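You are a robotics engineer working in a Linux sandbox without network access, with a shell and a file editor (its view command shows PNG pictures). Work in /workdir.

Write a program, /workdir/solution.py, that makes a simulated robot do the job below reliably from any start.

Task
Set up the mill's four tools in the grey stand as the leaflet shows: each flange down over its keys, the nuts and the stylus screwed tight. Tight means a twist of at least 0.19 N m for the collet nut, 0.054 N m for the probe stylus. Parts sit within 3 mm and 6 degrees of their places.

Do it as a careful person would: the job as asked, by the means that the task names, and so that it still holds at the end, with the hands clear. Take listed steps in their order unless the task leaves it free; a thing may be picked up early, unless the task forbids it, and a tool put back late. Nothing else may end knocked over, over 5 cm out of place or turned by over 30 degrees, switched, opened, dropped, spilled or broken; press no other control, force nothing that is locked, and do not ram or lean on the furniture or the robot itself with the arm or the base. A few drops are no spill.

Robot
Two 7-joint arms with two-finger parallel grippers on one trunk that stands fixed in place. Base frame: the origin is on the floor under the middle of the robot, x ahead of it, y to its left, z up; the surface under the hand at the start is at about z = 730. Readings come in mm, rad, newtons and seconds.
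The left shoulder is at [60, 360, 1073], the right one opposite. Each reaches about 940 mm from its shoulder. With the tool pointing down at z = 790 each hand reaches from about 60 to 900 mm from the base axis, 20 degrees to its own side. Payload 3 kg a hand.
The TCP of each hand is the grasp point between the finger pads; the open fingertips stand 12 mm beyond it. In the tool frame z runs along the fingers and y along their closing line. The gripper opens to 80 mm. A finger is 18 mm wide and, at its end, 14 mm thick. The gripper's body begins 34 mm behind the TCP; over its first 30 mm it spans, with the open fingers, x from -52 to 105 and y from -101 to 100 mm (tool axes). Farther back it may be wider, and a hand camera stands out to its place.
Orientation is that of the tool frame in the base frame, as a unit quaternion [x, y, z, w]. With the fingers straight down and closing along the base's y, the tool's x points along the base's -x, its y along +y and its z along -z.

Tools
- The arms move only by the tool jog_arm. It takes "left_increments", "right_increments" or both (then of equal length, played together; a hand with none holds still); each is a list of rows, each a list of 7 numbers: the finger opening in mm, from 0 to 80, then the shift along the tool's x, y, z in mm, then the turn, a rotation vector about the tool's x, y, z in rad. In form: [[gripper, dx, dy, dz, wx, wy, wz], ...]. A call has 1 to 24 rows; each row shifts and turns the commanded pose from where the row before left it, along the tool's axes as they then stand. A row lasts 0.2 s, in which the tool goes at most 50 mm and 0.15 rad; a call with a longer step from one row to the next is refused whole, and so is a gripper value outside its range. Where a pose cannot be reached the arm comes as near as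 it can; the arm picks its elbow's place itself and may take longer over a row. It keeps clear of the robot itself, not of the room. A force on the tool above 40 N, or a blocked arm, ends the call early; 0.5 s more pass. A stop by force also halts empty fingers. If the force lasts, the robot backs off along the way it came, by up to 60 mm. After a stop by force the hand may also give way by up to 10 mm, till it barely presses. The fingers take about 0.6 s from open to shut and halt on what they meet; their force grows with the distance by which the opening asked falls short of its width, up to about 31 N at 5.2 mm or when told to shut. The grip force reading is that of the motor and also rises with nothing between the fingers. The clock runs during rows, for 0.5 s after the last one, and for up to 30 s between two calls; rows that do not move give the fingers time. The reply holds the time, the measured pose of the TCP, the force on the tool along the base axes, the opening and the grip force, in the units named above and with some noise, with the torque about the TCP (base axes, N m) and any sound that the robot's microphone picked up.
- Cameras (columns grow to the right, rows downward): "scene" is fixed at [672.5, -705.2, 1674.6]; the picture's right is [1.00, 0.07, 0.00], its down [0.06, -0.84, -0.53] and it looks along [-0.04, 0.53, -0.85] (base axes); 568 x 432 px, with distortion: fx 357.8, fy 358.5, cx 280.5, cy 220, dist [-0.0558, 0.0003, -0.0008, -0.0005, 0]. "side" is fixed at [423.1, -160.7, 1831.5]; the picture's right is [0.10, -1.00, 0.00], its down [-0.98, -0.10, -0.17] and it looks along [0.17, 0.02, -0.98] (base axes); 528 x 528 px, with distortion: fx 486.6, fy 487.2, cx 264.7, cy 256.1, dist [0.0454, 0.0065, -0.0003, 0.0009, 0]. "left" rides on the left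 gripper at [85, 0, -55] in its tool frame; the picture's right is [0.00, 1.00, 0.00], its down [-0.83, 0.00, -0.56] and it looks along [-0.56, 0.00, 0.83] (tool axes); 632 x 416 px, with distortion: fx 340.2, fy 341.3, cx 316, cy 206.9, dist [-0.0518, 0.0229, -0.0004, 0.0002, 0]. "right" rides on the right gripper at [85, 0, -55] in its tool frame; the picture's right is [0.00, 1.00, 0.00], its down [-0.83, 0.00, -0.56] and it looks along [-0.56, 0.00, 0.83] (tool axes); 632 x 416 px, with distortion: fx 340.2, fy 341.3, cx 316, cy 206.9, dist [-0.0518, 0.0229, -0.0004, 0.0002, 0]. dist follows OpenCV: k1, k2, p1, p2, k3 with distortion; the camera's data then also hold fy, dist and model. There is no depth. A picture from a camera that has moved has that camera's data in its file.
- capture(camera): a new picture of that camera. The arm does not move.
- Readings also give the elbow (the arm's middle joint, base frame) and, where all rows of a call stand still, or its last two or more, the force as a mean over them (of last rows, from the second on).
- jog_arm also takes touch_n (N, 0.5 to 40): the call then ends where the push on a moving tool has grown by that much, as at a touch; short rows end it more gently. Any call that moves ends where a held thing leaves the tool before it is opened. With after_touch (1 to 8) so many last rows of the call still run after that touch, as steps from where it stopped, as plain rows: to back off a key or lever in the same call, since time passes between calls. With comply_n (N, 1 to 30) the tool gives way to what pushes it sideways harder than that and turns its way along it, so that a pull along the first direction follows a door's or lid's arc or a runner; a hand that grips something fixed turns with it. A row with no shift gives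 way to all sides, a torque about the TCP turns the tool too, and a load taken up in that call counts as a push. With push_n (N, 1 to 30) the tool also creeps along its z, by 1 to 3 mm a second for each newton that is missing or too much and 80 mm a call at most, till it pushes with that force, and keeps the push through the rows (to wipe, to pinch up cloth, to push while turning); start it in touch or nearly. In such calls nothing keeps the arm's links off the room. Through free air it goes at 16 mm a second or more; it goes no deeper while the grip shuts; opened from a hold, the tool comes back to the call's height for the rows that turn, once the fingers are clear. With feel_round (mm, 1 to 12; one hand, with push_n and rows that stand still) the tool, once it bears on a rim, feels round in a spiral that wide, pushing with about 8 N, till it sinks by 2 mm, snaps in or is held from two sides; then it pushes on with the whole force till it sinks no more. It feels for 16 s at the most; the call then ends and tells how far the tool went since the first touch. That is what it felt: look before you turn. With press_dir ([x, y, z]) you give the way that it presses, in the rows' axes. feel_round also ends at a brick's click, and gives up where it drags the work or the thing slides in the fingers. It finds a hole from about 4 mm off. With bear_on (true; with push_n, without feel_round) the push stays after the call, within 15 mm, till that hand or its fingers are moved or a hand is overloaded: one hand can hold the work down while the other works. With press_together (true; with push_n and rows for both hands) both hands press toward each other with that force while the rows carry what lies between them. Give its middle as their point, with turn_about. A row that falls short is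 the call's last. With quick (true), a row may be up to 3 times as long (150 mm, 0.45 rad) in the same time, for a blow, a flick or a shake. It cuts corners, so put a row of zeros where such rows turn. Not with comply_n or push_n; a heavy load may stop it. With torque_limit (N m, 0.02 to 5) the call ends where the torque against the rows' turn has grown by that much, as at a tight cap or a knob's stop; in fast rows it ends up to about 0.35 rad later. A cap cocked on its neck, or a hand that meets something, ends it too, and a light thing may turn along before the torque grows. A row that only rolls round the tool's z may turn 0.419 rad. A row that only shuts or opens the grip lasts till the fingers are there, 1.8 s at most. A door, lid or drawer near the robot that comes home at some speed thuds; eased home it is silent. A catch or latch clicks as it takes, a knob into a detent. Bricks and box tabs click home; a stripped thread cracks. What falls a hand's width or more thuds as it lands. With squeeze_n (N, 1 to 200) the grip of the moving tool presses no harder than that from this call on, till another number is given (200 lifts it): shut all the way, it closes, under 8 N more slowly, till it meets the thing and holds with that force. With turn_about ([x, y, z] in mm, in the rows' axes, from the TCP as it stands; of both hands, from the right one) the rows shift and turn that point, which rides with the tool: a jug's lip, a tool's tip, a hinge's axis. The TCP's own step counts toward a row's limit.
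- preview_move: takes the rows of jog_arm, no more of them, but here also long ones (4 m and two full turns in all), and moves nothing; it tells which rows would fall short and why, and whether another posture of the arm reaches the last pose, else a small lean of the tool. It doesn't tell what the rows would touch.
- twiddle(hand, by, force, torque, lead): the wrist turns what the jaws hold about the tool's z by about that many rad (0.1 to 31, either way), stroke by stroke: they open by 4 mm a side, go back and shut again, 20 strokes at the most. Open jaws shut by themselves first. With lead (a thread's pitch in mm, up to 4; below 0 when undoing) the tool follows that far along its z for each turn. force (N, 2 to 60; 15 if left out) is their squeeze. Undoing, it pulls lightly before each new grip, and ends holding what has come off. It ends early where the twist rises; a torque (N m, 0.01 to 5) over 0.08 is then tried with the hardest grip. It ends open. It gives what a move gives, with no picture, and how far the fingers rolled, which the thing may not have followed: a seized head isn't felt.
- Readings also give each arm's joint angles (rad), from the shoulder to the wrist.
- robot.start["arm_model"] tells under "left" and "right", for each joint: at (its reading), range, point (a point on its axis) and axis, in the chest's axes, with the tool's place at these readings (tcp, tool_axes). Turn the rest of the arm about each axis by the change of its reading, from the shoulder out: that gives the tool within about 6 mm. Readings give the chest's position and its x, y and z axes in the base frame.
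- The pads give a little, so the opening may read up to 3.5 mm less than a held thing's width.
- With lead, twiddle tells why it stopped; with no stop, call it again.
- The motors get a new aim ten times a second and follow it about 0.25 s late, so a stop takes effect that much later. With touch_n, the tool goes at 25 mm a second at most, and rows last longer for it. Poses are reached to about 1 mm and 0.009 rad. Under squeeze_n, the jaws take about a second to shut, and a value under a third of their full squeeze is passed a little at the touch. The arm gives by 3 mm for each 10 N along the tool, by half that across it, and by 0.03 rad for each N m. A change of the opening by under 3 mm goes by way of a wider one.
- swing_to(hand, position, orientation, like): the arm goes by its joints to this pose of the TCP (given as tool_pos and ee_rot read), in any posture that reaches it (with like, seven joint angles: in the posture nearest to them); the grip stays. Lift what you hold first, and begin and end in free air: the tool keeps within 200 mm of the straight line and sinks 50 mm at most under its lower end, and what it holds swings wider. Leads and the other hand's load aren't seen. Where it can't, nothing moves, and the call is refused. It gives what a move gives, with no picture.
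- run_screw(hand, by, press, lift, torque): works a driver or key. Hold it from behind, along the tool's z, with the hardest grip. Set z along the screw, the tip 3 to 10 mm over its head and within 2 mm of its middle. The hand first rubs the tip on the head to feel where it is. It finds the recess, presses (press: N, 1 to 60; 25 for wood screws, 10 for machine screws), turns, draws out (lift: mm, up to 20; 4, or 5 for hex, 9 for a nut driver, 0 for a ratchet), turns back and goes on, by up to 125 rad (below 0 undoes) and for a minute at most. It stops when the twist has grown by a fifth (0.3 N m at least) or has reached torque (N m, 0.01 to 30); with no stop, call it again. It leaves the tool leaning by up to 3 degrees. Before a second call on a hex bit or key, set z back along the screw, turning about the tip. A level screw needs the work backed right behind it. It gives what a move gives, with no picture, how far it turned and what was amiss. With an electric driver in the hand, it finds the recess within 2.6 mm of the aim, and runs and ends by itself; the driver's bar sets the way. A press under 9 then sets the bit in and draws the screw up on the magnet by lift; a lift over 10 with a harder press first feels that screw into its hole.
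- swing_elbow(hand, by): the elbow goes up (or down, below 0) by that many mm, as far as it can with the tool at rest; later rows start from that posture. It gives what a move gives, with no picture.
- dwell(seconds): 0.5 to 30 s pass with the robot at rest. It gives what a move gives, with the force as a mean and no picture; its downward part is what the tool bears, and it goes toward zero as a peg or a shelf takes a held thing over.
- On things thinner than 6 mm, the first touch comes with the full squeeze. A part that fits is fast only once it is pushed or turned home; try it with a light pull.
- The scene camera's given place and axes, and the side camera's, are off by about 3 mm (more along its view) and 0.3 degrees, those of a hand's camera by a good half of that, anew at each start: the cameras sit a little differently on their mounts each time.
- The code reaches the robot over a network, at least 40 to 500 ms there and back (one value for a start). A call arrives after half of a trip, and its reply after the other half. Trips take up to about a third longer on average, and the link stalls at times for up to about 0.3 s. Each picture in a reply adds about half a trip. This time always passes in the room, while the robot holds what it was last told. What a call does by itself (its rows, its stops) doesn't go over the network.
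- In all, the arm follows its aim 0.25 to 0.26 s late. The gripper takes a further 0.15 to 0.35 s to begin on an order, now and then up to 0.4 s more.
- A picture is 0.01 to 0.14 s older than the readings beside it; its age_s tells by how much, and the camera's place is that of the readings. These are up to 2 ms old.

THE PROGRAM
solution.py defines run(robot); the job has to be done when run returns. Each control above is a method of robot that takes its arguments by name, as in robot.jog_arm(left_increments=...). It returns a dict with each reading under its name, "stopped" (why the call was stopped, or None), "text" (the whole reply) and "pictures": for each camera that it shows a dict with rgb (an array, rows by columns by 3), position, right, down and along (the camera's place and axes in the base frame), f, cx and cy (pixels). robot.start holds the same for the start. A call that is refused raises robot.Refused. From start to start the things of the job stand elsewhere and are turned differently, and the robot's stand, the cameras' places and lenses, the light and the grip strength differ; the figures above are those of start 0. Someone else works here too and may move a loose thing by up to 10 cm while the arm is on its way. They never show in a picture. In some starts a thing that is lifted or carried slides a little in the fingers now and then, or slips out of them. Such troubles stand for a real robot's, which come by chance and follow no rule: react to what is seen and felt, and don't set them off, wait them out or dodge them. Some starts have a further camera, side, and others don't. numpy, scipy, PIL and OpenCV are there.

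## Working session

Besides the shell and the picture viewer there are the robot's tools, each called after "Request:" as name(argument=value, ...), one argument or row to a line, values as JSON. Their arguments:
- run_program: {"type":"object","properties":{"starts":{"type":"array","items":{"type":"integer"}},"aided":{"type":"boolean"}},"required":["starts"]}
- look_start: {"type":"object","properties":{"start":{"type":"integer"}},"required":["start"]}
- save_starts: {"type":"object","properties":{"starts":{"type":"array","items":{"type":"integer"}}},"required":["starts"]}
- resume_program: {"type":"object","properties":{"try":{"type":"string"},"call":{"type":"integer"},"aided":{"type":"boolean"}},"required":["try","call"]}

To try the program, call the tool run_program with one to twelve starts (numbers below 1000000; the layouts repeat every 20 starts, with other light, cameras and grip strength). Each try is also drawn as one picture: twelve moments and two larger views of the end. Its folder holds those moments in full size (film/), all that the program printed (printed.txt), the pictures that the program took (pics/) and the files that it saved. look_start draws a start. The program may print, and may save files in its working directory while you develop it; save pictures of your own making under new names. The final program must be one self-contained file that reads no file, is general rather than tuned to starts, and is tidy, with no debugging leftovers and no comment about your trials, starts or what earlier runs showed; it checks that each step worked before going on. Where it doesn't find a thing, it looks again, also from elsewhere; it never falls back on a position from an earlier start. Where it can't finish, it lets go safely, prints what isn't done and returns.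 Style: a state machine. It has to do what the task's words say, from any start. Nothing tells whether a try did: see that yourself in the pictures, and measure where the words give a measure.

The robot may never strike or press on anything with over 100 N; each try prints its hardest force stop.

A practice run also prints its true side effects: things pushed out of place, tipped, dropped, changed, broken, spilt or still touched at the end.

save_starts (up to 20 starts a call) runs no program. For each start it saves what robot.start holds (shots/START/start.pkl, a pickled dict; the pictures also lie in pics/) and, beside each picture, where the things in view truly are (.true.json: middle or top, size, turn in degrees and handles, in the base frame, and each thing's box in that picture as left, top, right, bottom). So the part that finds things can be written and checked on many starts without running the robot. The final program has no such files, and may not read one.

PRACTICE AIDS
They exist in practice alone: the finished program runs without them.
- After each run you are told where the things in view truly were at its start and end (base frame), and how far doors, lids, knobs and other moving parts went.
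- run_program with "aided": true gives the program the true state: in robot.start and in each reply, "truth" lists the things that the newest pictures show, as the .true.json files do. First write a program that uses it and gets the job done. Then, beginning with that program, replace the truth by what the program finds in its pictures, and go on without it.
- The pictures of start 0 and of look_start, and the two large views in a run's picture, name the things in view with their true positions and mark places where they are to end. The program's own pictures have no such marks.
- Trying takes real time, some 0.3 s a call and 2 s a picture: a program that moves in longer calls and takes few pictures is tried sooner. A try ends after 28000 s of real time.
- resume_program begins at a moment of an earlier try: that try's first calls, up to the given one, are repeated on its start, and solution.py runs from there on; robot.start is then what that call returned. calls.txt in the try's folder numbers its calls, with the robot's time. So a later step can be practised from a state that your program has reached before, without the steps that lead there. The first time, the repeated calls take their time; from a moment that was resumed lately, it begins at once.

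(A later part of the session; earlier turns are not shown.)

```bash
cd /workdir && cat src/0_doc.txt src/a_*.py src/b_*.py src/c_*.py
```

```text
"""Sets up the mill's four tools in the stand, in the leaflet's order.

The right hand does the work and its camera finds everything, by fitting the shapes of the fixtures and parts to
the edges in its pictures. Lengths are in mm and angles in degrees.
"""
import functools
import math
from collections import namedtuple
from typing import NamedTuple

import cv2
import numpy as np
from scipy import ndimage
from scipy.spatial import ConvexHull
from scipy.spatial.transform import Rotation

UP = np.array([0.0, 0.0, 1.0])


# ---------------------------------------------------------------- geometry

def unit(vector):
    vector = np.asarray(vector, float)
    return vector / np.maximum(np.linalg.norm(vector, axis=-1, keepdims=True), 1e-9)


def heading(degrees):
    angle = np.radians(degrees)
    return np.stack([np.cos(angle), np.sin(angle), np.zeros_like(angle)], -1)


def bearing(vector):
    return math.degrees(math.atan2(vector[1], vector[0]))


def wrap(degrees, period=360.0):
    return (degrees + period / 2) % period - period / 2


def tilt(axis):
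    return math.degrees(math.acos(np.clip(axis[2], -1, 1)))


def turned(rotvec):
    return cv2.Rodrigues(np.asarray(rotvec, float))[0]


def frame_along(axis, towards):
    """Rows x, y, z of the frame with z along the axis and x on the side of `towards`."""
    side = unit(np.cross(axis, np.asarray(towards) + [1e-4, 2e-4, 0.0]))
    return np.stack([np.cross(side, axis), side, np.broadcast_to(axis, side.shape)], -2)


def steps(low, high, spacing):
    return np.linspace(low, high, max(2, math.ceil(abs(high - low) / spacing) + 1))


def grid(*ranges):
    return np.stack(np.meshgrid(*ranges, indexing="ij"), -1).reshape(-1, len(ranges))


def ramp(value, zero, one):
    return np.clip((value - zero) / (one - zero), 0.0, 1.0)


Frame = namedtuple("Frame", "place axes")


def to_base(frame, points):
    return frame.place + points @ frame.axes


def to_local(frame, points):
    return (points - frame.place) @ frame.axes.T


Edges = namedtuple("Edges", "points tangents weights")


def join_edges(pieces):
    return Edges(*(np.concatenate(column) for column in zip(*pieces)))


def line_edges(start, end, spacing, weight=1.0):
    start, end = np.asarray(start, float), np.asarray(end, float)
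    count = max(1, round(np.linalg.norm(end - start) / spacing))
    share = (np.arange(count)[:, None] + 0.5) / count
    return Edges(start + share * (end - start), np.tile(unit(end - start), (count, 1)), np.full(count, weight))


def circle_edges(centre, radius, spacing):
    count = max(8, round(2 * math.pi * radius / spacing))
    angles = (np.arange(count) + 0.5) * 360.0 / count
    return Edges(centre + radius * heading(angles), heading(angles + 90), np.ones(count))


# ---------------------------------------------------------------- the hand

SHOULDER, REACH = np.array([60.0, -360.0, 1073.0]), 795.0
PAD = np.array([0.0, 0.0, 3.0])
CAMERA_PLACE, CAMERA_AXIS = np.array([85.0, 0.0, -55.0]), np.array([-0.56, 0.0, 0.83])


def in_reach(points, spare=0.0):
    return np.linalg.norm((points - SHOULDER)[..., :2], axis=-1) < REACH - spare


class Pose(namedtuple("Pose", "place yaw pitch roll", defaults=[0.0])):
    """A pose of the hand. Pitch leans the fingertips away from the camera; roll tips the closing line."""

    @property
    def axes(self):
        """The tool's x, y and z as rows."""
        forward, side = heading(self.yaw), heading(self.yaw + 90)
        cos, sin = math.cos(math.radians(self.roll)), math.sin(math.radians(self.roll))
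        up, closing = cos * UP - sin * side, cos * side + sin * UP
        cos, sin = math.cos(math.radians(self.pitch)), math.sin(math.radians(self.pitch))
        return np.array([-cos * forward - sin * up, closing, sin * forward - cos * up])

    def shifted(self, shift):
        return self._replace(place=self.place + shift)

    def raised(self, height):
        return self.shifted(height * UP)


# ---------------------------------------------------------------- the parts' shapes

class Solid:
    """A turned shape: corners (radius, height, paint of the next face), from the foot up the outside.

    `clarity` is how well its edges show in a picture, compared with those of a plain shape.
    """

    def __init__(self, *profile, clarity=1.0):
        self.clarity = clarity
        self.corners = np.array([corner[:2] for corner in profile], float)
        self.paints = [corner[2] for corner in profile]
        self.radius, self.length = self.corners.max(0)
        self.spacing = math.sqrt(self.radius * self.length) / 14
        self.sides = np.roll(self.corners, -1, 0) - self.corners
        self.normals = unit(self.sides[:, ::-1] * [1, -1])
        section = np.zeros((int(4 * self.length) + 12, int(8 * self.radius) + 12), np.uint8)
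        self.zero = np.array([section.shape[1] // 2, 6])
        for mirror in (-4, 4):
            cv2.fillPoly(section, [(self.corners * [mirror, 4] + self.zero).round().astype(np.int32)], 1)
        self.core = cv2.erode(section, np.ones((5, 5), np.uint8))
        self.looks = {}
        hull = np.r_[self.corners, self.corners * [-1, 1]]
        hull = hull[ConvexHull(hull).vertices]
        faces = np.roll(hull, -1, 0) - hull
        faces = faces[(faces[:, 1] > -1e-6) & (np.linalg.norm(faces, axis=1) > 0.2 * self.radius + 0.08 * self.length)]
        self.rests = unit(faces)[:, 0]      # the upward part of its axis in each way that it can lie
        self.rest_shares = np.linalg.norm(faces, axis=1) / np.linalg.norm(faces, axis=1).sum()

    @functools.lru_cache(maxsize=None)
    def skin(self, spacing):
        """Points all over the surface."""
        rings = [corner + share * side for corner, side in zip(self.corners, self.sides)
                 for share in steps(0, 1, spacing / np.linalg.norm(side))[:-1]]
        return np.concatenate([circle_edges(height * UP, radius, spacing).points for radius, height in rings])

    def seen(self, points, eye):
        """Which points are not hidden by the solid itself."""
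        way = points[:, None] + unit(eye - points)[:, None] * np.geomspace(1, 1.5 * self.length, 48)[:, None]
        column = np.minimum(4 * np.hypot(way[..., 0], way[..., 1]) + self.zero[0], self.core.shape[1] - 1)
        row = np.clip(4 * way[..., 2] + self.zero[1], 0, self.core.shape[0] - 1)
        return ~self.core[row.astype(int), column.astype(int)].any(1)

    def facing(self, face, points, eye):
        outward = unit(points * [1, 1, 0])
        return ((self.normals[face, 0] * outward + self.normals[face, 1] * UP) * unit(eye - points)).sum(1)

    def outline(self, eye, floor=-1.0, spacing=None):
        """The edges seen from `eye`, given in the solid's frame, that lie above the height `floor`."""
        spacing, pieces = spacing or self.spacing, []
        away, side = math.hypot(*eye[:2]), bearing(eye)
        for k, (radius, height) in enumerate(self.corners):
            if radius > 0:
                rim = circle_edges(height * UP, radius, spacing)
                fronts = [self.facing(face, rim.points, eye) > 0 for face in (k - 1, k)]
                sharp = self.normals[k - 1] @ self.normals[k] < 0.8
                inner = 0.8 if self.paints[k - 1] != self.paints[k] else 0.3 * sharp
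                weights = np.where(fronts[0] != fronts[1], 1.0, inner * fronts[0])
                pieces.append(rim._replace(weights=weights))
            outward, upward = self.normals[k]
            cosine = (radius - upward * (eye[2] - height) / outward) / max(away, 1e-6) if outward > 0.05 else 2
            if abs(cosine) < 1 and np.linalg.norm(self.sides[k]) > 0.7 * spacing:
                for sign in (-1, 1):
                    span = np.array([heading(side + sign * math.degrees(math.acos(cosine))), UP])
                    pieces.append(line_edges(self.corners[k] @ span, (self.corners[k] + self.sides[k]) @ span, spacing))
        edges = join_edges(pieces)
        weights = edges.weights * np.linalg.norm(np.cross(edges.tangents, unit(eye - edges.points)), axis=1)
        keep = (weights > 0.05) & (edges.points[:, 2] > floor)
        keep[keep] = self.seen(edges.points[keep], eye)
        return Edges(edges.points[keep], edges.tangents[keep], weights[keep])

    def patches(self, eye, floor):
        """Points on the faces seen from `eye`, by paint, with the area that each stands for."""
        found = {}
        for k, paint in enumerate(self.paints):
            count = math.ceil(np.linalg.norm(self.sides[k]) / (2 * self.spacing))
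            for share in (np.arange(count) + 0.5) / count if paint else ():
                radius, height = self.corners[k] + share * self.sides[k]
                points = circle_edges(height * UP, radius, 2 * self.spacing).points
                area = self.facing(k, points, eye) * radius * np.linalg.norm(self.sides[k]) / count / len(points)
                keep = (area > 0) & (height > floor) & self.seen(points, eye)
                found.setdefault(paint, []).append(np.c_[points[keep], area[keep]])
        return {paint: np.concatenate(rows) for paint, rows in found.items() if sum(map(len, rows))}

    def look(self, slant, floor):
        """A thinned outline and paint samples, for an eye `slant` degrees off the axis on the x side."""
        if (slant, floor) not in self.looks:
            eye = self.length / 2 * UP + 250 * np.array([math.sin(math.radians(slant)), 0, math.cos(math.radians(slant))])
            edges = self.outline(eye, floor)
            chosen = thinned(edges.weights, 64)
            patches = {paint: (rows[thinned(rows[:, 3], 16), :3], rows[:, 3].sum() ** 0.3)
                       for paint, rows in self.patches(eye, floor).items()}
            self.looks[slant, floor] = edges.points[chosen], edges.tangents[chosen], patches
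        return self.looks[slant, floor]


def thinned(weights, count):
    total = np.cumsum(weights)
    return np.searchsorted(total, (np.arange(count) + 0.5) / count * total[-1]) if len(total) else []


def holder_shape(*nose):
    shank = ((0, 0), (8, 0), (9.3, 1.5), (9.3, 6.5), (6.7, 8), (6.7, 22), (12.4, 22.3), (22.2, 89))
    flange = ((31.3, 89), (31.3, 96), (27, 99), (27, 102), (31.3, 104.6), (31.3, 112.6))
    return Solid(*((*corner, "steel") for corner in shank + flange), *nose, clarity=0.8)


def collet_shape(paint, bore):
    return Solid((bore, 0, "steel"), (9.2, 0, "steel"), (12.2, 21.4, paint), (12.3, 30.3, paint), (10.5, 30.5, paint),
                 (10.3, 34.5, paint), (bore + 0.4, 34.5, None))


def cutter_shape(paint, radius, length, point):
    return Solid((0, 0, paint), (radius, 0, paint), (radius, 0.5 * length, paint),
                 (radius - 0.4, length - point, paint), (0, length, None), clarity=0.85 if paint == "steel" else 1.0)


FLANGE_MIDDLE, FLANGE_WIDTH = 100.8, 23.6
CHUCK = holder_shape((18.7, 112.7, "black"), (18.7, 122, "black"), (15.6, 125, "black"), (16, 135, "steel"),
                     (15.8, 144.5, "black"), (15.2, 146.3, "black"), (13, 146.4, "black"), (13, 125, "black"),
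                     (0, 125, None))
PROBE = holder_shape((21.6, 112.7, "black"), (21.6, 145, "red"), (21.6, 151, "red"), (15, 156, "red"), (9, 156, "steel"),
                     (8.8, 165.5, "steel"), (3.6, 165.5, None), (3.5, 158, None), (0, 158, None))
NUT = Solid((16, 0.2, "black"), (21, 0.3, "black"), (20.8, 21, "black"), (18, 24.5, "black"), (11.4, 24.5, "black"),
            (11, 20, "black"), (16, 20, "black"))
STYLUS = Solid((0, 0, "steel"), (3, 0, "steel"), (3, 7, "steel"), (7, 7, "steel"), (6.9, 21.5, "steel"),
               (2, 23, "steel"), (2, 43.4, "red"), (2.9, 45.7, "red"), (1.7, 48, "red"), (0, 48.7, None), clarity=0.85)


# ---------------------------------------------------------------- the fixtures

class Fixture:
    """A flat-topped thing bolted to the bench. Its frame lies in the middle of its top, x along its length."""

    def __init__(self, paint, half_length, half_width, height):
        self.paint, self.half, self.height = paint, np.array([half_length, half_width]), height
        self.frame = None

    def corners(self, extra=(0, 0)):
        return to_base(self.frame, np.c_[(self.half + extra) * [[1, 1], [1, -1], [-1, -1], [-1, 1]], np.zeros(4)])

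    def covers(self, points):
        return (np.abs(to_local(self.frame, points)[..., :2]) < self.half).all(-1)

    def outline(self, view, frame):
        eye, pieces = to_local(frame, view.eye), []
        for k in (0, 1):
            for sign in (-1, 1):
                middle, along = sign * (self.half[k] - 0.2) * np.eye(3)[k], (self.half[1 - k] - 10) * np.eye(3)[1 - k]
                pieces.append(line_edges(middle - along - UP, middle + along - UP, 6,
                                         float(sign * eye[k] < self.half[k] - 18)))
        return join_edges(pieces)


class Stand(Fixture):
    POCKETS = np.array([-123.0, -41.0, 41.0, 123.0])[:, None] * [1, 0, 0]
    KEYS = np.concatenate([POCKETS + [-28.5, 0, 7], POCKETS + [28.5, 0, 7]])
    LABELS = ("red", "green", "blue")

    def __init__(self):
        super().__init__("slate", 172, 48, 94)

    def pocket(self, number):
        return to_base(self.frame, self.POCKETS[number])

    def shelters(self, points):
        """Which points lie under the front of the plate, between the legs and before the holders' shanks."""
        along, behind, rise = to_local(self.frame, points).T
        return (abs(along) < 155) & (behind > -75) & (behind < -22) & (rise < -28)

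    def way_out(self, hand, points):
        """The shift that draws these tool-frame points out from under the plate, on the hand's side."""
        _, side, height = to_local(self.frame, hand.place)
        along, across, rise = to_local(self.frame, to_base(hand, points)).T
        depths = (self.half[1] - np.sign(side) * across)[(abs(along) < self.half[0]) & (rise < 0)]
        if height > 0 or depths.max(initial=0.0) < 0.5:
            return np.zeros(3)
        return np.sign(side) * (depths.max() + 15) * self.frame.axes[1]

    def outline(self, view, frame):
        eye, pieces = to_local(frame, view.eye), [super().outline(view, frame)]
        for pocket in self.POCKETS[1:3]:
            rim = circle_edges(pocket - UP, 22.7, 4)
            outward = unit(rim.points - pocket)
            pieces.append(rim._replace(weights=1.0 * (outward @ unit(eye - pocket) > 0.15) * (abs(outward[:, 1]) > 0.55)))
        for key in self.KEYS:
            for k, half in enumerate((4.5, 6.0)):
                for sign in (-1, 1):
                    middle, along = key + sign * half * np.eye(3)[k], 3.5 * np.eye(3)[1 - k]
                    pieces.append(line_edges(middle - along, middle + along, 3.5, float(sign * (eye - key)[k] < 0)))
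        return join_edges(pieces)

    def face(self, views):
        """Turns the frame so that the pockets count as their coloured labels do, with y pointing to the back."""
        def labels_shown(frame):
            return max(np.mean([view.paint(paint, to_base(frame, pocket + patch))
                                for paint, pocket in zip(self.LABELS, self.POCKETS)]) for view in views)

        patch = grid(steps(-10, 10, 4), [-49.0], steps(-18, -6, 4))
        self.frame = max(self.frame, Frame(self.frame.place, self.frame.axes * [[-1], [-1], [1]]), key=labels_shown)


# ---------------------------------------------------------------- pictures

PAINTS = ("red", "green", "blue", "gold", "black", "steel", "slate", "white")


class Camera:
    """What is learnt about the hand camera: its white point and the errors of its stated place."""

    def __init__(self):
        self.white = np.full(3, 220.0)
        self.offset = np.zeros(3)
        self.mount = np.zeros(6)

    def align(self, views):
        """Ties the camera's stated places to the readings of the hand, which is what the arm is steered by."""
        self.offset = np.mean([to_base(view.hand, CAMERA_PLACE) - view.place for view in views], 0)

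    def balance(self, views):
        pixels = np.concatenate([view.rgb[::2, ::2].reshape(-1, 3) for view in views])
        pale = pixels.min(1)
        self.white = pixels[pale >= np.percentile(pale, 97)].mean(0)
        for view in views:
            view.cache.clear()


class View:
    """One picture, with the maps that shapes are matched against."""

    def __init__(self, picture, camera, hand, opening):
        self.camera, self.hand, self.rgb, self.cache = camera, hand, picture["rgb"], {}
        self.place = np.array(picture["position"], float)
        self.axes = np.array([picture["right"], picture["down"], picture["along"]], float)
        self.focal = np.array([picture["f"], picture.get("fy", picture["f"])])
        self.middle = np.array([picture["cx"], picture["cy"]])
        self.distortion = np.array(picture.get("dist", np.zeros(5)), float)
        self.clear = np.zeros(self.rgb.shape[:2], np.uint8)
        self.clear[3:-3, 3:-3] = 1
        self.heeded = np.ones(self.clear.shape, np.float32)
        for side in (-1, 1):
            for thickness, depths in ((14.5, (-7, 12.5)), (28, (-36, -7))):
                box = grid((-10, 10), side * (opening / 2 + np.array([-1, thickness])), depths)
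                corners = self.project(to_base(hand, box), distort=False)
                cv2.fillConvexPoly(self.clear, cv2.convexHull(corners.round().astype(np.int32)), 0)

    def pose(self, mount=None):
        mount = self.camera.mount if mount is None else mount
        return self.place + self.camera.offset + mount[:3] @ self.axes, turned(mount[3:]) @ self.axes

    @property
    def eye(self):
        return self.pose()[0]

    def project(self, points, mount=None, distort=True):
        eye, axes = self.pose(mount)
        seen = (points - eye) @ axes.T
        flat = np.clip(seen[..., :2] / np.maximum(seen[..., 2:], 1.0), -3, 3)
        if distort:
            k1, k2, p1, p2, k3 = self.distortion
            x, y = flat[..., 0], flat[..., 1]
            rr = np.minimum(x * x + y * y, 1.6)
            scale = 1 + rr * (k1 + rr * (k2 + rr * k3))
            flat = np.stack([x * scale + 2 * p1 * x * y + p2 * (rr + 2 * x * x),
                             y * scale + 2 * p2 * x * y + p1 * (rr + 2 * y * y)], -1)
        return flat * self.focal + self.middle

    def ground(self, pixels, height):
        """Where the rays through these pixels cross the given height."""
        eye, axes = self.pose()
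        flat = ((pixels - self.middle) / self.focal).reshape(-1, 1, 2)
        flat = cv2.undistortPoints(flat, np.eye(3), self.distortion).reshape(-1, 2)
        rays = np.c_[flat, np.ones(len(flat))] @ axes
        return eye + rays * ((height - eye[2]) / np.minimum(rays[:, 2], -0.05))[:, None]

    def read(self, image, pixels):
        """The image's values at the nearest pixels; its border stands for what lies outside."""
        rows, columns = image.shape[:2]
        index = np.rint(pixels).astype(int)
        return image[np.clip(index[..., 1], 0, rows - 1), np.clip(index[..., 0], 0, columns - 1)]

    def paint(self, name, points):
        pixels = self.project(points)
        return self.read(self.paints[..., PAINTS.index(name)], pixels) * self.read(self.clear, pixels)

    def discount(self, points, share):
        """Heeds the edges within the outline of these points only by that share."""
        hull, inside = cv2.convexHull(self.project(points).round().astype(np.int32)), np.zeros_like(self.clear)
        cv2.fillConvexPoly(inside, hull, 1)
        self.heeded[cv2.dilate(inside, None, iterations=2) > 0] *= share
        self.cache.clear()

    def ignore(self, points):
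        """Does not heed the edges that run through these points."""
        line = np.zeros_like(self.clear)
        columns, rows = np.clip(np.rint(self.project(points)), 0, np.array(line.shape[::-1]) - 1).astype(int).T
        line[rows, columns] = 1
        self.heeded[cv2.dilate(line, None, iterations=3) > 0] = 0
        self.cache.clear()

    def cached(self, key, make):
        if key not in self.cache:
            self.cache[key] = make()
        return self.cache[key]

    @property
    def colours(self):
        return self.cached("colours", lambda: cv2.GaussianBlur(
            (self.rgb / self.camera.white).astype(np.float32), (0, 0), 0.7))

    @property
    def paints(self):
        """How well each pixel fits each paint, from 0 to 1."""
        def make():
            r, g, b = np.moveaxis(self.colours, -1, 0)
            value = self.colours.max(-1)
            scale = value + 0.04
            strength = (value - self.colours.min(-1)) / scale
            return np.stack([
                ramp((r - np.maximum(g, b)) / scale, 0.2, 0.38) * ramp((g - b) / scale, 0.22, 0.12),
                ramp((g - np.maximum(r, b)) / scale, 0.08, 0.25),
                ramp((b - r) / scale, 0.2, 0.36) * ramp((b - g) / scale, 0.08, 0.18),
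                ramp((g - b) / scale, 0.29, 0.42) * ramp((r - g) / scale, -0.1, 0.0),
                ramp(value, 0.38, 0.22) * ramp(strength, 0.45, 0.25),
                ramp(value, 0.2, 0.35) * ramp(strength, 0.4, 0.15),
                ramp((b - r) / scale, -0.03, 0.05) * ramp(value, 0.75, 0.6) * ramp(value, 0.12, 0.2),
                ramp(value, 0.33, 0.45) * ramp(strength, 0.26, 0.17) * ramp((b - r) / scale, 0.08, 0.03),
            ], -1)
        return self.cached("paints", make)

    def grain(self, blur):
        """Direction of the heeded edges as (cos, sin) of twice their normal's angle, faded where they are faint."""
        def make():
            tone = cv2.GaussianBlur(np.sqrt(self.colours), (0, 0), blur)
            gx, gy = (cv2.Sobel(tone, cv2.CV_32F, *order, scale=0.125) for order in ((1, 0), (0, 1)))
            xx, yy, xy = (gx * gx).sum(-1), (gy * gy).sum(-1), (gx * gy).sum(-1)
            heeded = cv2.dilate(self.heeded, np.ones((3, 3), np.uint8), iterations=round(blur))
            return np.stack([xx - yy, 2 * xy], -1) * (heeded / (xx + yy + (0.03 / (blur + 0.5)) ** 2))[..., None]
        return self.cached(blur, make)

    def normals(self, points, tangents, mount=None):
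        pixels = self.project(points, mount)
        along = unit(self.project(points + 0.2 * tangents, mount) - pixels)
        return pixels, np.stack([-along[..., 1], along[..., 0]], -1)

    def nearest_edges(self, pixels, normals, reach):
        """For each pixel: the offset along its normal to the likeliest edge, and how distinct that is."""
        offsets = np.arange(-reach - 1.0, reach + 1.01, 0.25)
        where = (pixels[:, None] + offsets[:, None] * normals[:, None]).astype(np.float32)
        profile = cv2.remap(self.colours, where[..., 0], where[..., 1], cv2.INTER_CUBIC)
        slope = np.linalg.norm(profile[:, 4:] - profile[:, :-4], axis=-1) / np.sqrt(
            np.maximum(profile.mean((1, 2)), 0.1))[:, None]
        offsets = offsets[2:-2]
        before, peak, after = slope[:, :-2], slope[:, 1:-1], slope[:, 2:]
        merit = peak * ((peak >= before) & (peak > after)) * np.exp(-0.5 * (offsets[1:-1] / (0.7 * reach)) ** 2)
        best = (np.arange(len(pixels)), merit.argmax(1))
        bend = np.maximum(2 * peak[best] - before[best] - after[best], 1e-6)
        offset = offsets[1:-1][best[1]] + 0.25 * np.clip(0.5 * (after[best] - before[best]) / bend, -1, 1)
        return offset, ramp(peak[best], 0.015, 0.08) * (merit[best] > 0)


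Fit = namedtuple("Fit", "frame mount support")


def fit_edges(outline, frame, views, slack, mount_slack=0.0, reaches=(4, 2.5, 2, 1.5, 1.5)):
    """Moves a rigid model until its edges lie on those of the pictures.

    outline(view, frame) gives the visible edges in the model's own frame. slack is how far each of the three
    shifts and three turns (in that frame) may be off, 0 for not at all; mount_slack likewise for the camera.
    """
    slack = np.r_[slack, np.broadcast_to(mount_slack, 6)]
    free = np.flatnonzero(slack)
    mount = views[0].camera.mount

    def placed(state):
        return Fit(Frame(to_base(frame, state[:3]), turned(state[3:6]).T @ frame.axes), mount + state[6:], 0.0)

    def misses(state, matches):
        now = placed(state)
        return np.concatenate([((view.project(to_base(now.frame, points), now.mount) - goals) * normals).sum(1)
                               for view, points, goals, normals, _, _ in matches])

    state, support = np.zeros(12), 0.0
    for reach in reaches:
        now, matches = placed(state), []
        for view in views:
            edges = outline(view, now.frame)
            pixels, normals = view.normals(to_base(now.frame, edges.points), edges.tangents @ now.frame.axes, now.mount)
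            use = (view.read(view.clear, pixels) > 0) & (edges.weights > 0)
            if use.any():
                offset, distinct = view.nearest_edges(pixels[use], normals[use], reach)
                matches.append((view, edges.points[use], pixels[use] + offset[:, None] * normals[use], normals[use],
                                distinct, edges.weights[use]))
        if not matches:
            break
        distinct, weights = (np.concatenate([match[k] for match in matches]) for k in (4, 5))
        miss = misses(state, matches)
        slopes = np.stack([(misses(state + 1e-4 * np.eye(12)[k], matches) - miss) / 1e-4 for k in free], 1)
        for _ in range(6):
            trust = distinct * weights / (1 + (miss / (0.3 * reach)) ** 2)
            step = -np.linalg.solve(slopes.T @ (slopes * trust[:, None]) + np.diag(slack[free] ** -2.0),
                                    slopes.T @ (trust * miss) + state[free] / slack[free] ** 2)
            state[free] += step
            miss = miss + slopes @ step
        support = float(np.average(ramp(distinct, 0, 0.4) * ramp(np.abs(miss), 1.3, 0.7), weights=weights))
    return placed(state)._replace(support=support)
```

```bash
cd /workdir && cat src/d_*.py src/e_*.py
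```

```text
# ---------------------------------------------------------------- finding things

AREA = ((250.0, 1050.0), (-950.0, 550.0))


def plan_view(views, paint, height, cell):
    """The paint as it would lie at that height, seen from above; rows run along x, columns along y."""
    xs, ys = (np.arange(*span, cell) for span in AREA)
    points = grid(xs, ys, [height])
    total = sum(view.paint(paint, points) for view in views)
    count = sum(view.read(view.clear, view.project(points)) for view in views)
    return (total / np.maximum(count, 1)).reshape(len(xs), len(ys)).astype(np.float32)


def find_fixture(fixture, views, bench):
    """Looks for a patch of the fixture's paint and size, and fits its outline. True if it is there."""
    cell, top = 4.0, bench + fixture.height
    painted = plan_view(views, fixture.paint, top, cell)
    brass = plan_view(views, "gold", top + 8, cell) if isinstance(fixture, Stand) else None
    offsets = cell * np.arange(-50, 51)
    best = (-np.inf, None)
    for yaw in range(0, 180, 3):
        axes = frame_along(UP, heading(yaw))
        local = (grid(offsets, offsets, [0.0]) @ axes.T).reshape(len(offsets), len(offsets), 3)[..., :2]
        beyond = (np.abs(local) - fixture.half).max(-1)
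        inside, outside = (beyond < 0) & (beyond > -14), (beyond > 0) & (beyond < 14)
        score = cv2.filter2D(painted, -1, inside / inside.sum() - outside / outside.sum())
        if brass is not None:
            keys = (np.abs(local[..., None, :] - Stand.KEYS[:, :2]).max(-1) < 5).any(-1)
            score += 0.5 * cv2.filter2D(brass, -1, keys / keys.sum())
        spot = np.unravel_index(score.argmax(), score.shape)
        if score[spot] > best[0]:
            best = score[spot], Frame(np.r_[np.array(AREA)[:, 0] + cell * np.array(spot), top], axes)
    fit = fit_edges(fixture.outline, best[1], views, (5, 5, 0, 0, 0, 0.05), reaches=(7, 5, 3, 2, 2))
    if best[0] > 0.3 and fit.support > 0.4:
        fixture.frame = fit.frame
    return fixture.frame is not None


def likeness(solid, centres, axes, views, floor, blur):
    """How much the pictures look like the solid at each of these poses, from 0 to about 1."""
    axes = np.broadcast_to(axes, centres.shape)
    feet = centres - axes * solid.length / 2
    total, shown = np.zeros(len(centres)), np.zeros(len(centres))
    for view in views:
        towards = unit(view.eye - centres)
        frames = frame_along(axes, towards)
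        slants = 6 * np.rint(np.degrees(np.arccos(np.clip((axes * towards).sum(1), -1, 1))) / 6).astype(int)
        slants[view.read(view.clear, view.project(centres + axes * floor / 2)) == 0] = -1
        for slant in np.unique(slants[slants >= 0]):
            these = slants == slant
            points, tangents, patches = solid.look(slant, floor)
            if not len(points):
                continue
            pixels, normals = view.normals(feet[these, None] + points @ frames[these], tangents @ frames[these])
            grain, clear = view.read(view.grain(blur), pixels), view.read(view.clear, pixels)
            nx, ny = normals[..., 0], normals[..., 1]
            edges = ((grain[..., 0] * (nx * nx - ny * ny) + grain[..., 1] * 2 * nx * ny) * clear).mean(1)
            paint = np.average([view.paint(name, feet[these, None] + spots @ frames[these]).mean(1)
                                for name, (spots, _) in patches.items()],
                               0, [weight for _, weight in patches.values()])
            total[these] += edges * (0.25 + 0.75 * paint)
            shown[these] += clear.mean(1)
    return total / (shown + 0.1) / solid.clarity


Sighting = namedtuple("Sighting", "score foot axis floor")
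SURE, LIKELY, FAINT = 0.45, 0.31, 0.2      # scores

# The slack of a fit: three shifts and three turns.
LOOSE, UPRIGHT, STANDING = (3, 3, 3, 0.1, 0.1, 0), (3, 3, 3, 0, 0, 0), (3, 3, 0, 0, 0, 0)
LYING, HELD = (0, 3, 3, 0.1, 0, 0), (0.1, 0.1, 3, 0, 0, 0)


def peaks(solid, centres, axes, scores, count):
    """The indices of the best poses that differ from each other."""
    axes, left, chosen = np.broadcast_to(axes, centres.shape), scores.copy(), []
    while len(chosen) < count and left.max() > 0.05:
        chosen.append(left.argmax())
        near = np.linalg.norm(centres - centres[chosen[-1]], axis=1) < max(6.0, 0.4 * solid.radius)
        left[near & (axes @ axes[chosen[-1]] > 0.95)] = 0
    return chosen


def polish(solid, foot, axis, floor, views, slack):
    """Fits one pose to the pictures' edges, with that slack in a frame whose y is level."""
    def outline(view, frame):
        return solid.outline(to_local(frame, view.eye), floor)

    frame = fit_edges(outline, Frame(foot, frame_along(axis, UP)), views, slack).frame
    axis = frame.axes[2]
    score = likeness(solid, (frame.place + axis * solid.length / 2)[None], axis, views, floor, 0.7)[0]
    return Sighting(float(score), frame.place, axis, floor)


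def sightings(solid, centres, axes, floor, views, slack, count):
    """The best fits that start from the likeliest of the given poses, best first."""
    if not len(centres):
        return []
    axes = np.broadcast_to(axes, centres.shape)
    scores = np.concatenate([likeness(solid, centres[k:k + 4000], axes[k:k + 4000], views, floor, 1.5)
                             for k in range(0, len(centres), 4000)])
    found = [polish(solid, centres[k] - axes[k] * solid.length / 2, axes[k], floor, views, slack)
             for k in peaks(solid, centres, axes, scores, count)]
    return sorted(found, key=lambda sighting: -sighting.score)


def slot_bearing(foot, views):
    """The direction of the two drive slots in the flange of an upright holder."""
    angles = np.arange(0.0, 180.0, 0.5)
    walls = join_edges([line_edges((sign * 23.5, side * 8, 112.6), (sign * 29.5, side * 8, 112.6), 1.0)
                        for sign in (-1, 1) for side in (-1, 1)])
    frames = frame_along(UP, heading(angles))
    score = np.zeros(len(angles))
    for view in views:
        points = foot + walls.points @ frames
        beside = (-np.sign(walls.points[:, 1:2]) * [0, 1.5, 0]) @ frames
        inside, outside = (view.paint("steel", points + sign * beside) for sign in (1, -1))
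        pixels, normals = view.normals(points, walls.tangents @ frames)
        grain = view.read(view.grain(0.7), pixels)
        nx, ny = normals[..., 0], normals[..., 1]
        edges = grain[..., 0] * (nx * nx - ny * ny) + grain[..., 1] * 2 * nx * ny
        score += (np.maximum(edges, 0) * np.maximum(outside - inside + 0.2, 0)).mean(1)
    return float(angles[ndimage.gaussian_filter1d(score, 3, mode="wrap").argmax()])


def rest_height(solid, axes):
    """How high the solid's middle is when it touches a level surface with its axis in these directions."""
    sine = np.sqrt(np.maximum(1 - axes[:, 2:] ** 2, 0))
    return (solid.corners[:, 0] * sine - (solid.corners[:, 1] - solid.length / 2) * axes[:, 2:]).max(1)


def hunt(solid, spots, views, count, tries=8000):
    """Searches for the solid in any attitude over these points of the surface under it; best fits first."""
    if not len(spots):
        return []
    random = np.random.default_rng(0)
    askew = random.random(tries) < 0.25
    rise = np.where(askew, random.uniform(-0.9, 1, tries), random.choice(solid.rests, tries, p=solid.rest_shares))
    axes = heading(random.uniform(0, 360, tries)) * np.sqrt(1 - rise ** 2)[:, None] + rise[:, None] * UP
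    centres = spots[random.integers(len(spots), size=tries)] + random.uniform(-2, 2, (tries, 3)) * [1, 1, 0]
    centres[:, 2] += rest_height(solid, axes) + askew * random.uniform(-8, 12, tries)
    reach = np.linalg.norm(views[0].eye - spots.mean(0)) / views[0].focal[0]
    for blur, keep in ((3.0, 40), (2.0, 24), (1.5, 3 * count)):
        best = peaks(solid, centres, axes, likeness(solid, centres, axes, views, -1, blur), keep)
        if not best:
            return []
        jitter = random.normal(size=(2, len(best), 60, 3)) * np.linspace(0, 1.5, 60)[:, None] * blur * reach
        centres = (centres[best, None] + jitter[0]).reshape(-1, 3)
        axes = unit(axes[best, None] + jitter[1] * 2 / solid.length).reshape(-1, 3)
    centres, axes = np.r_[centres, centres], np.r_[axes, -axes]
    return sightings(solid, centres, axes, -1, views, LOOSE, count)


def fluted_end_up(solid, sighting, views):
    """Whether a cutter's far end shows more pattern than its foot, as it does the right way round."""
    pattern = np.zeros(2)
    for view in views:
        frame = Frame(sighting.foot, frame_along(sighting.axis, view.eye - sighting.foot))
        for end, span in enumerate(((0.08, 0.4), (0.6, 0.92))):
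            lines = solid.radius * heading(steps(-50, 50, 10))[:, None] + \
                    steps(*(solid.length * np.array(span)), 1.5)[:, None] * UP
            pixels = view.project(to_base(frame, lines))
            tone = np.sqrt(view.read(view.colours, pixels).mean(-1))
            pattern[end] += np.median(np.abs(tone[:, 2:] - tone[:, :-2]).mean(1))
    return pattern[1] > pattern[0]


def new_edges(view, earlier, height):
    """Marks the sharp edges that were not in an earlier picture taken from about the same place."""
    def sharpness(tone):
        return np.sqrt(sum(cv2.Sobel(tone, cv2.CV_32F, *order, scale=0.125) ** 2 for order in ((1, 0), (0, 1))).sum(-1))

    rows, columns = view.clear.shape
    pixels = grid(np.arange(rows), np.arange(columns))[:, ::-1].astype(float)
    back = earlier.project(view.ground(pixels, height)).reshape(rows, columns, 2).astype(np.float32)
    before = cv2.remap(earlier.colours, back[..., 0], back[..., 1], cv2.INTER_LINEAR, borderMode=cv2.BORDER_REPLICATE)
    now, before = np.sqrt(view.colours), np.sqrt(before)
    before *= np.median(now / np.maximum(before, 0.05), (0, 1))
    differs = np.maximum(now - cv2.dilate(before, None), cv2.erode(before, None) - now).max(-1) > 0.04
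    fresh = (sharpness(now) > 0.02) & (sharpness(now - before) > 0.02) & (cv2.dilate(differs.astype(np.uint8), None) > 0)
    return (fresh * view.clear).astype(np.float32)


# ---------------------------------------------------------------- the job's parts

class Kind(NamedTuple):
    """What there is to know about a sort of part. Heights on the part count from its foot."""
    name: str
    solid: Solid
    sink: float          # how deep it stands in the rack or tray
    grip: float          # height of the TCP for a grip from above
    width: float         # width at that grip
    body: tuple          # span of heights that a leaning hand may grip
    mouth: float         # heights of its foot above the stand's top: where it enters its place,
    caught: float        # under which it stays there when let go,
    touch: float         # where it comes to rest,
    seat: float          # and where it ends
    hidden: float        # how much of it is then out of sight
    twist: float = 0.0   # N m that it has to be tightened with


def collet_kind(paint, bore):
    return Kind(f"{paint} collet", collet_shape(paint, bore), 8, 35, 25, (21, 31), 58, 52, 36, 36, 22.5)


def cutter_kind(name, paint, width, length, point):
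    solid = cutter_shape(paint, width / 2, length, point)
    return Kind(name, solid, 20, length - 10, width, (30, length - point), 71, 65, 36, 36, 35)


CHUCK_KIND = Kind("chuck", CHUCK, 89, 141, 31.5, (126, 146), 0, -6, -89, -89, 89)
PROBE_KIND = Kind("probe", PROBE, 89, 141, 43.5, (126, 151), 0, -6, -89, -89, 89)
HOLDERS = (CHUCK_KIND, PROBE_KIND)
COLLETS = (collet_kind("red", 8), collet_kind("green", 6), collet_kind("blue", 4))
CUTTERS = (cutter_kind("end mill", "gold", 16, 74, 0.5), cutter_kind("chamfer mill", "black", 12, 70, 5.5),
           cutter_kind("drill", "steel", 8, 80, 2.6))
NUT_KIND = Kind("nut", NUT, 0, 25, 42, (1, 21), 57.4, 60, 54, 48, 0, twist=0.19)
STYLUS_KIND = Kind("stylus", STYLUS, 7, 22, 14, (7, 21.5), 77, 75, 72, 70, 7, twist=0.054)

# The leaflet's steps, as (kind of part, pocket).
LEAFLET = ([(CHUCK_KIND, pocket) for pocket in range(3)] + [(PROBE_KIND, 3)]
           + [(kind, pocket) for row in (COLLETS, CUTTERS, [NUT_KIND] * 3) for pocket, kind in enumerate(row)]
           + [(STYLUS_KIND, 3)])


class Part:
    """One part and where it was last seen. `foot` is None while its place is not known."""

    def __init__(self, kind):
        self.kind, self.solid = kind, kind.solid
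        self.foot, self.axis, self.floor = None, UP, -1
        self.slot = None
        self.pocket, self.placed, self.tight = None, False, False

    def seen_as(self, sighting):
        self.foot, self.axis, self.floor, self.slot = sighting.foot, sighting.axis, sighting.floor, None

    def at(self, height):
        return self.foot + height * self.axis

    @property
    def frame(self):
        return Frame(self.foot, frame_along(self.axis, heading(0)))

    @property
    def middle(self):
        """The middle of what can be seen of it."""
        return self.at((self.solid.length + max(self.floor, 0)) / 2)

    def skin(self, spacing):
        return to_base(self.frame, self.solid.skin(spacing))

    def outline(self, eye):
        return to_base(self.frame, self.solid.outline(to_local(self.frame, eye), self.floor, 1.0).points)


# ---------------------------------------------------------------- room to move

@functools.lru_cache(maxsize=None)
def hand_skin(opening):
    """Points on the outside of the hand and wrist, in the tool's frame."""
    def slab(xs, ys, z, filled=False):
        points = grid(steps(*xs, 2.5), steps(*ys, 2.5), [z])
        return points if filled else points[np.isin(points[:, 0], xs) | np.isin(points[:, 1], ys)]

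    slabs = []
    for z in steps(12, -34, 2.5):
        thickness = 14 + 13 * ramp(z, 2, -22)
        slabs += [slab((-9, 9), (side * opening / 2, side * (opening / 2 + thickness)), z, z == 12) for side in (-1, 1)]
    for z in steps(-34, -100, 2.5):
        half = 18.5 + 13 * ramp(z, -34, -85)
        slabs.append(slab((-half, half), (-102, 102), z, z == -34))
    for xs, front, back in (((-52, -25), -43, -80), ((70, 107), -45, -95), ((25, 70), -58, -95)):
        slabs += [slab(xs, (-18, 18), z, z == front) for z in steps(front, back, 2.5)]
    slabs += [circle_edges(z * UP, 48 + 17 * ramp(z, -130, -170), 5).points for z in steps(-100, -320, 5)]
    return np.concatenate(slabs)


@functools.lru_cache(maxsize=None)
def hand_underside(opening, pitch, roll):
    """The hand's lowest point over each small square, at yaw 0."""
    points = hand_skin(opening) @ Pose(0, 0, pitch, roll).axes
    points = points[points[:, 2].argsort()]
    return points[np.unique(np.rint(points[:, :2] / 2.5) @ [1000, 1], return_index=True)[1]]


class Relief:
    """The height of whatever stands on each square millimetre of the bench."""
    CORNER = np.array(AREA)[:, 0]

    def __init__(self, heights):
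        self.heights = heights

    @classmethod
    def cells(cls, points):
        cells = np.clip(np.rint(points[..., :2] - cls.CORNER), 0, np.ptp(AREA, axis=1) - 1).astype(int)
        return cells[..., 0], cells[..., 1]

    def at(self, points):
        return self.heights[self.cells(points)]

    def widened(self, margin):
        reach = np.arange(-int(margin), int(margin) + 1)
        return Relief(cv2.dilate(self.heights, (np.hypot(*np.meshgrid(reach, reach)) <= margin).astype(np.uint8)))

    def add(self, part):
        points = part.skin(0.7)
        np.maximum.at(self.heights, self.cells(points), points[:, 2])
        return self

    def lowest(self, pose, opening, load=None):
        """How low the TCP may go over the pose's spot. `load` is the tool-frame skin of what is held."""
        points = hand_underside(round(opening), round(pose.pitch), round(pose.roll))
        if load is not None:
            points = np.concatenate([points, load @ pose._replace(yaw=0).axes])
        points = points @ np.array([heading(pose.yaw), heading(pose.yaw + 90), UP])
        return float((self.at(pose.place + points) - points[:, 2]).max())

    def room(self, pose, opening, load=None):
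        return pose.place[2] - self.lowest(pose, opening, load)

    def above(self, pose, opening, margin, load=None):
        """The pose, raised if need be to keep that margin over everything, even what is between the fingers."""
        return pose.raised(max(0.0, margin - min(self.room(pose, gap, load) for gap in (0, opening))))

    def obstruction(self, point, radius, eye):
        """How many mm of the way from a thing of that radius to the eye are blocked."""
        way = point + unit(eye - point) * np.arange(2 * radius + 5, np.linalg.norm(eye - point), 4)[:, None]
        return 4 * int((self.at(way) > way[:, 2] + 1).sum())


class Undercut(Relief):
    """A relief in which the hand may also reach under the stand's plate, where it meets the relief `below`."""

    def __init__(self, above, below, stand):
        super().__init__(above.heights)
        self.below, self.stand = below, stand

    def widened(self, margin):
        return Undercut(super().widened(margin), self.below.widened(margin), self.stand)

    def lowest(self, pose, opening, load=None):
        points = to_base(pose, hand_skin(round(opening)))
        rise = (np.where(self.stand.shelters(points), self.below.at(points), self.at(points)) - points[:, 2]).max()
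        return pose.place[2] + rise if rise < 0 else self.lowest(pose.raised(rise + 1), opening)


class World:
    """The bench with its fixtures and parts."""

    def __init__(self):
        self.bench = 730.0
        self.stand, self.rack, self.tray = Stand(), Fixture("gold", 84, 80, 94), Fixture("white", 94, 92, 24)
        self.parts = [Part(kind) for kind, _ in LEAFLET]
        self.holes = []      # rims of the holes that the parts stood in

    @property
    def fixtures(self):
        return [fixture for fixture in (self.tray, self.rack, self.stand) if fixture.frame is not None]

    def rest_on(self, bench):
        self.bench = bench
        for fixture in self.fixtures:
            fixture.frame.place[2] = bench + fixture.height

    def home(self, kind):
        return self.rack if kind in HOLDERS else self.tray

    def surface(self, points):
        """The points dropped onto the fixture or the bench under them."""
        heights = np.full(points.shape[:-1], self.bench)
        for fixture in self.fixtures:
            heights = np.where(fixture.covers(points), fixture.frame.place[2], heights)
        return np.concatenate([points[..., :2], heights[..., None]], -1)

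    def built_up(self, points):
        """From 0 to 1: how far the points lie on the leaflet's side or at the ends of the bench."""
        along, behind = np.moveaxis(to_local(self.stand.frame, points)[..., :2], -1, 0)
        return np.maximum(ramp(behind, 120, 310) * (abs(along) < 330), abs(along) > 650)

    def relief(self, without=None):
        """The bench as the hand meets it."""
        xs, ys = (np.arange(*span) for span in AREA)
        built_up = self.built_up(grid(xs, ys, [0.0])).reshape(len(xs), len(ys))
        relief = Relief((self.bench + 270 * built_up).astype(np.float32))
        for fixture in self.fixtures:
            feet = [(fixture.corners((14, 14 * (fixture is self.rack))), self.bench + 7)] * (fixture is not self.tray)
            for corners, height in feet + [(fixture.corners(), fixture.frame.place[2])]:
                cv2.fillConvexPoly(relief.heights, np.stack(Relief.cells(corners)[::-1], 1).astype(np.int32), height)
        for part in self.parts:
            if part is not without and part.foot is not None:
                relief.add(part)
        return relief

    def relief_round(self, part):
        """The bench as the hand meets it when it reaches for this part."""
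        relief = self.relief()
        if not self.stand.shelters(part.skin(3)).any():
            return relief
        return Undercut(relief, Relief(np.full_like(relief.heights, self.bench)).add(part), self.stand)

    def taken(self, sighting, part):
        """Whether the sighting lies where another part is known to be."""
        middle = sighting.foot + sighting.axis * (part.solid.length + max(sighting.floor, 0)) / 2
        for other in self.parts:
            if other is not part and other.foot is not None and (other.pocket is None or other.pocket != part.pocket):
                along = np.clip((middle - other.foot) @ other.axis, 0, other.solid.length)
                if np.linalg.norm(middle - other.at(along)) < other.solid.radius * 0.8 + 2:
                    return True
        return False

    def lane(self, point, length):
        """The nearest point of the free strip in front of the stand. The longer the part, the farther this keeps
        from the bench's edge; it also keeps off the tray's rim."""
        frame = self.stand.frame
        spot = to_base(frame, np.array([to_local(frame, point)[0], length / 3 - 172, -self.stand.height]))
        inward = spot + 45 * frame.axes[1]
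        return inward if self.tray.covers(inward) else spot

    def centre(self, pocket):
        """The point of the stand's top that lies on the axis of what has been built in this pocket."""
        nominal = self.stand.pocket(pocket)
        feet = [part.foot for part in self.parts if part.placed and part.pocket == pocket]
        return np.r_[np.mean([nominal] + feet + feet[-1:], 0)[:2], nominal[2]]

    def excess(self, part, sighting):
        """How far over its seat the part is seen to stand; infinite unless it is upright and centred there."""
        offset = sighting.foot - self.centre(part.pocket)
        return offset[2] - part.kind.seat if np.linalg.norm(offset[:2]) < 2.5 and tilt(sighting.axis) < 4 else np.inf

    def seated(self, part, sighting):
        return -4 < self.excess(part, sighting) < 2.5

    def heed_unknown(self, view, part):
        """Makes the view ignore the edges of the other parts, and heed less those of the holes."""
        for rim in self.holes:
            view.discount(rim, 0.55)
        for other in self.parts:
            if other is not part and other.foot is not None:
                view.ignore(other.outline(view.eye))

    def heed_news(self, view, earlier, part):
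        """Makes the view heed only such edges as are not in the earlier picture, and less those on other parts."""
        view.heeded = new_edges(view, earlier, self.bench + 30)
        self.heed_unknown(view, part)
        for other in self.parts:
            if other is not part and other.foot is not None:
                skin = other.skin(2)
                view.discount(skin[(skin - other.foot) @ other.axis > other.floor], 0.75)

    def resting_spots(self, points):
        """Where a thing over these points may rest: on a fixture, on the bench, or on the bench under the stand."""
        under = points[self.stand.covers(points)] * [1, 1, 0] + self.bench * UP
        return np.concatenate([self.surface(points), under])

    def leads(self, part, views):
        """Sightings of the part, best first, wherever the views heed something within the arm's reach."""
        spots = self.resting_spots(grid(*(np.arange(*span, 3.0) for span in AREA), [0.0]))
        spots = spots[in_reach(spots) & (self.built_up(spots) < 0.5)]
        marked, shown = np.zeros((2, len(spots)))
        for view in views:
            pixels = view.project(spots + part.solid.radius * UP)
            blobs = cv2.morphologyEx(view.heeded, cv2.MORPH_CLOSE, np.ones((9, 9), np.uint8))
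            marked += view.read(cv2.morphologyEx(blobs, cv2.MORPH_OPEN, np.ones((3, 3), np.uint8)), pixels)
            shown += view.read(view.clear, pixels)
        spots = spots[(marked > 0) & (marked >= 0.3 * shown)]
        tiles, found = np.rint(spots / 48) @ [1, 100, 10000], []
        for tile in np.unique(tiles):
            here = spots[tiles == tile]
            middle = here.mean(0)
            near = sorted((view for view in views if view.read(view.clear, view.project(middle))),
                          key=lambda view: np.linalg.norm(view.eye - middle))[:3]
            if len(here) > 2 and near:
                found += hunt(part.solid, here, near, 2, 1500 + 15 * len(here))
        return sorted(found, key=lambda sighting: -sighting.score)

    def close_look(self, part, views):
        """The best sighting of the part about where it is thought to be, in any attitude; None if there is none."""
        kind, solid = part.kind, part.solid
        mounted = np.linalg.norm((part.foot - self.centre(part.pocket))[:2]) < 12
        shifts = grid(steps(-10, 10, 2), steps(-10, 10, 2), np.arange(-8, 13, 2) if mounted else [0])
        found = sightings(solid, part.at(solid.length / 2) + shifts, part.axis, part.floor, views, LOOSE, 3)
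        best = self.likeliest(part, found, views, mounted)
        if best.score < SURE or tilt(part.axis) > 5:
            for view in views:
                self.heed_unknown(view, part)
            spots = part.at(max(part.floor, 0)) + grid(steps(-8, 8, 1), steps(-8, 8, 1), [0])
            if not mounted:
                spots = self.resting_spots(part.middle + grid(steps(-20, 20, 1), steps(-20, 20, 1), [0]))
                spots = spots[np.abs(spots[:, 2] - part.middle[2]) < solid.length / 2 + 30]
            other = self.likeliest(part, hunt(solid, spots, views, 4, 8000), views, mounted)
            best = other if other.score * (0.85 if part.floor > 0 else 1.0) > best.score else best
        if best.score < LIKELY:
            return None
        if kind in CUTTERS and best.floor < 0 and not fluted_end_up(solid, best, views):
            return best._replace(foot=best.foot + best.axis * solid.length, axis=-best.axis)
        return best

    def likeliest(self, part, found, views, mounted):
        """The best of these sightings. Each is also tried at rest, which is likelier, and most so in its seat."""
        solid, options = part.solid, [Sighting(0.0, part.foot, part.axis, part.floor)]
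        if mounted:
            seat = self.centre(part.pocket) + part.kind.seat * UP
            options.append(polish(solid, seat, UP, part.kind.hidden - 1, views, UPRIGHT))
        for sighting in found:
            middle, floor = sighting.foot + sighting.axis * solid.length / 2, sighting.floor
            options.append(sighting._replace(score=sighting.score * (0.9 if mounted else 0.8)))
            if mounted:
                options.append(polish(solid, middle - UP * solid.length / 2, UP, floor, views, UPRIGHT))
                continue
            level = heading(bearing(sighting.axis))
            shifts = grid([0], steps(-5, 5, 1), steps(-8, 8, 1)) @ frame_along(level, UP)
            for rise in solid.rests[np.abs(np.degrees(np.arccos(solid.rests)) - tilt(sighting.axis)) < 35]:
                axis = math.sqrt(1 - rise ** 2) * level + rise * UP
                height = rest_height(solid, axis[None])[0] - part.kind.sink * (floor > 0)
                centre = min(self.resting_spots(middle[None]) + height * UP, key=lambda spot: abs(spot[2] - middle[2]))
                options += sightings(solid, centre + shifts, axis, floor, views, LYING if abs(rise) < 1 else STANDING, 1)
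        return max((option._replace(score=option.score * (1.25 if self.seated(part, option) else 1.0))
                    for option in options), key=lambda option: option.score * (not self.taken(option, part)))
```

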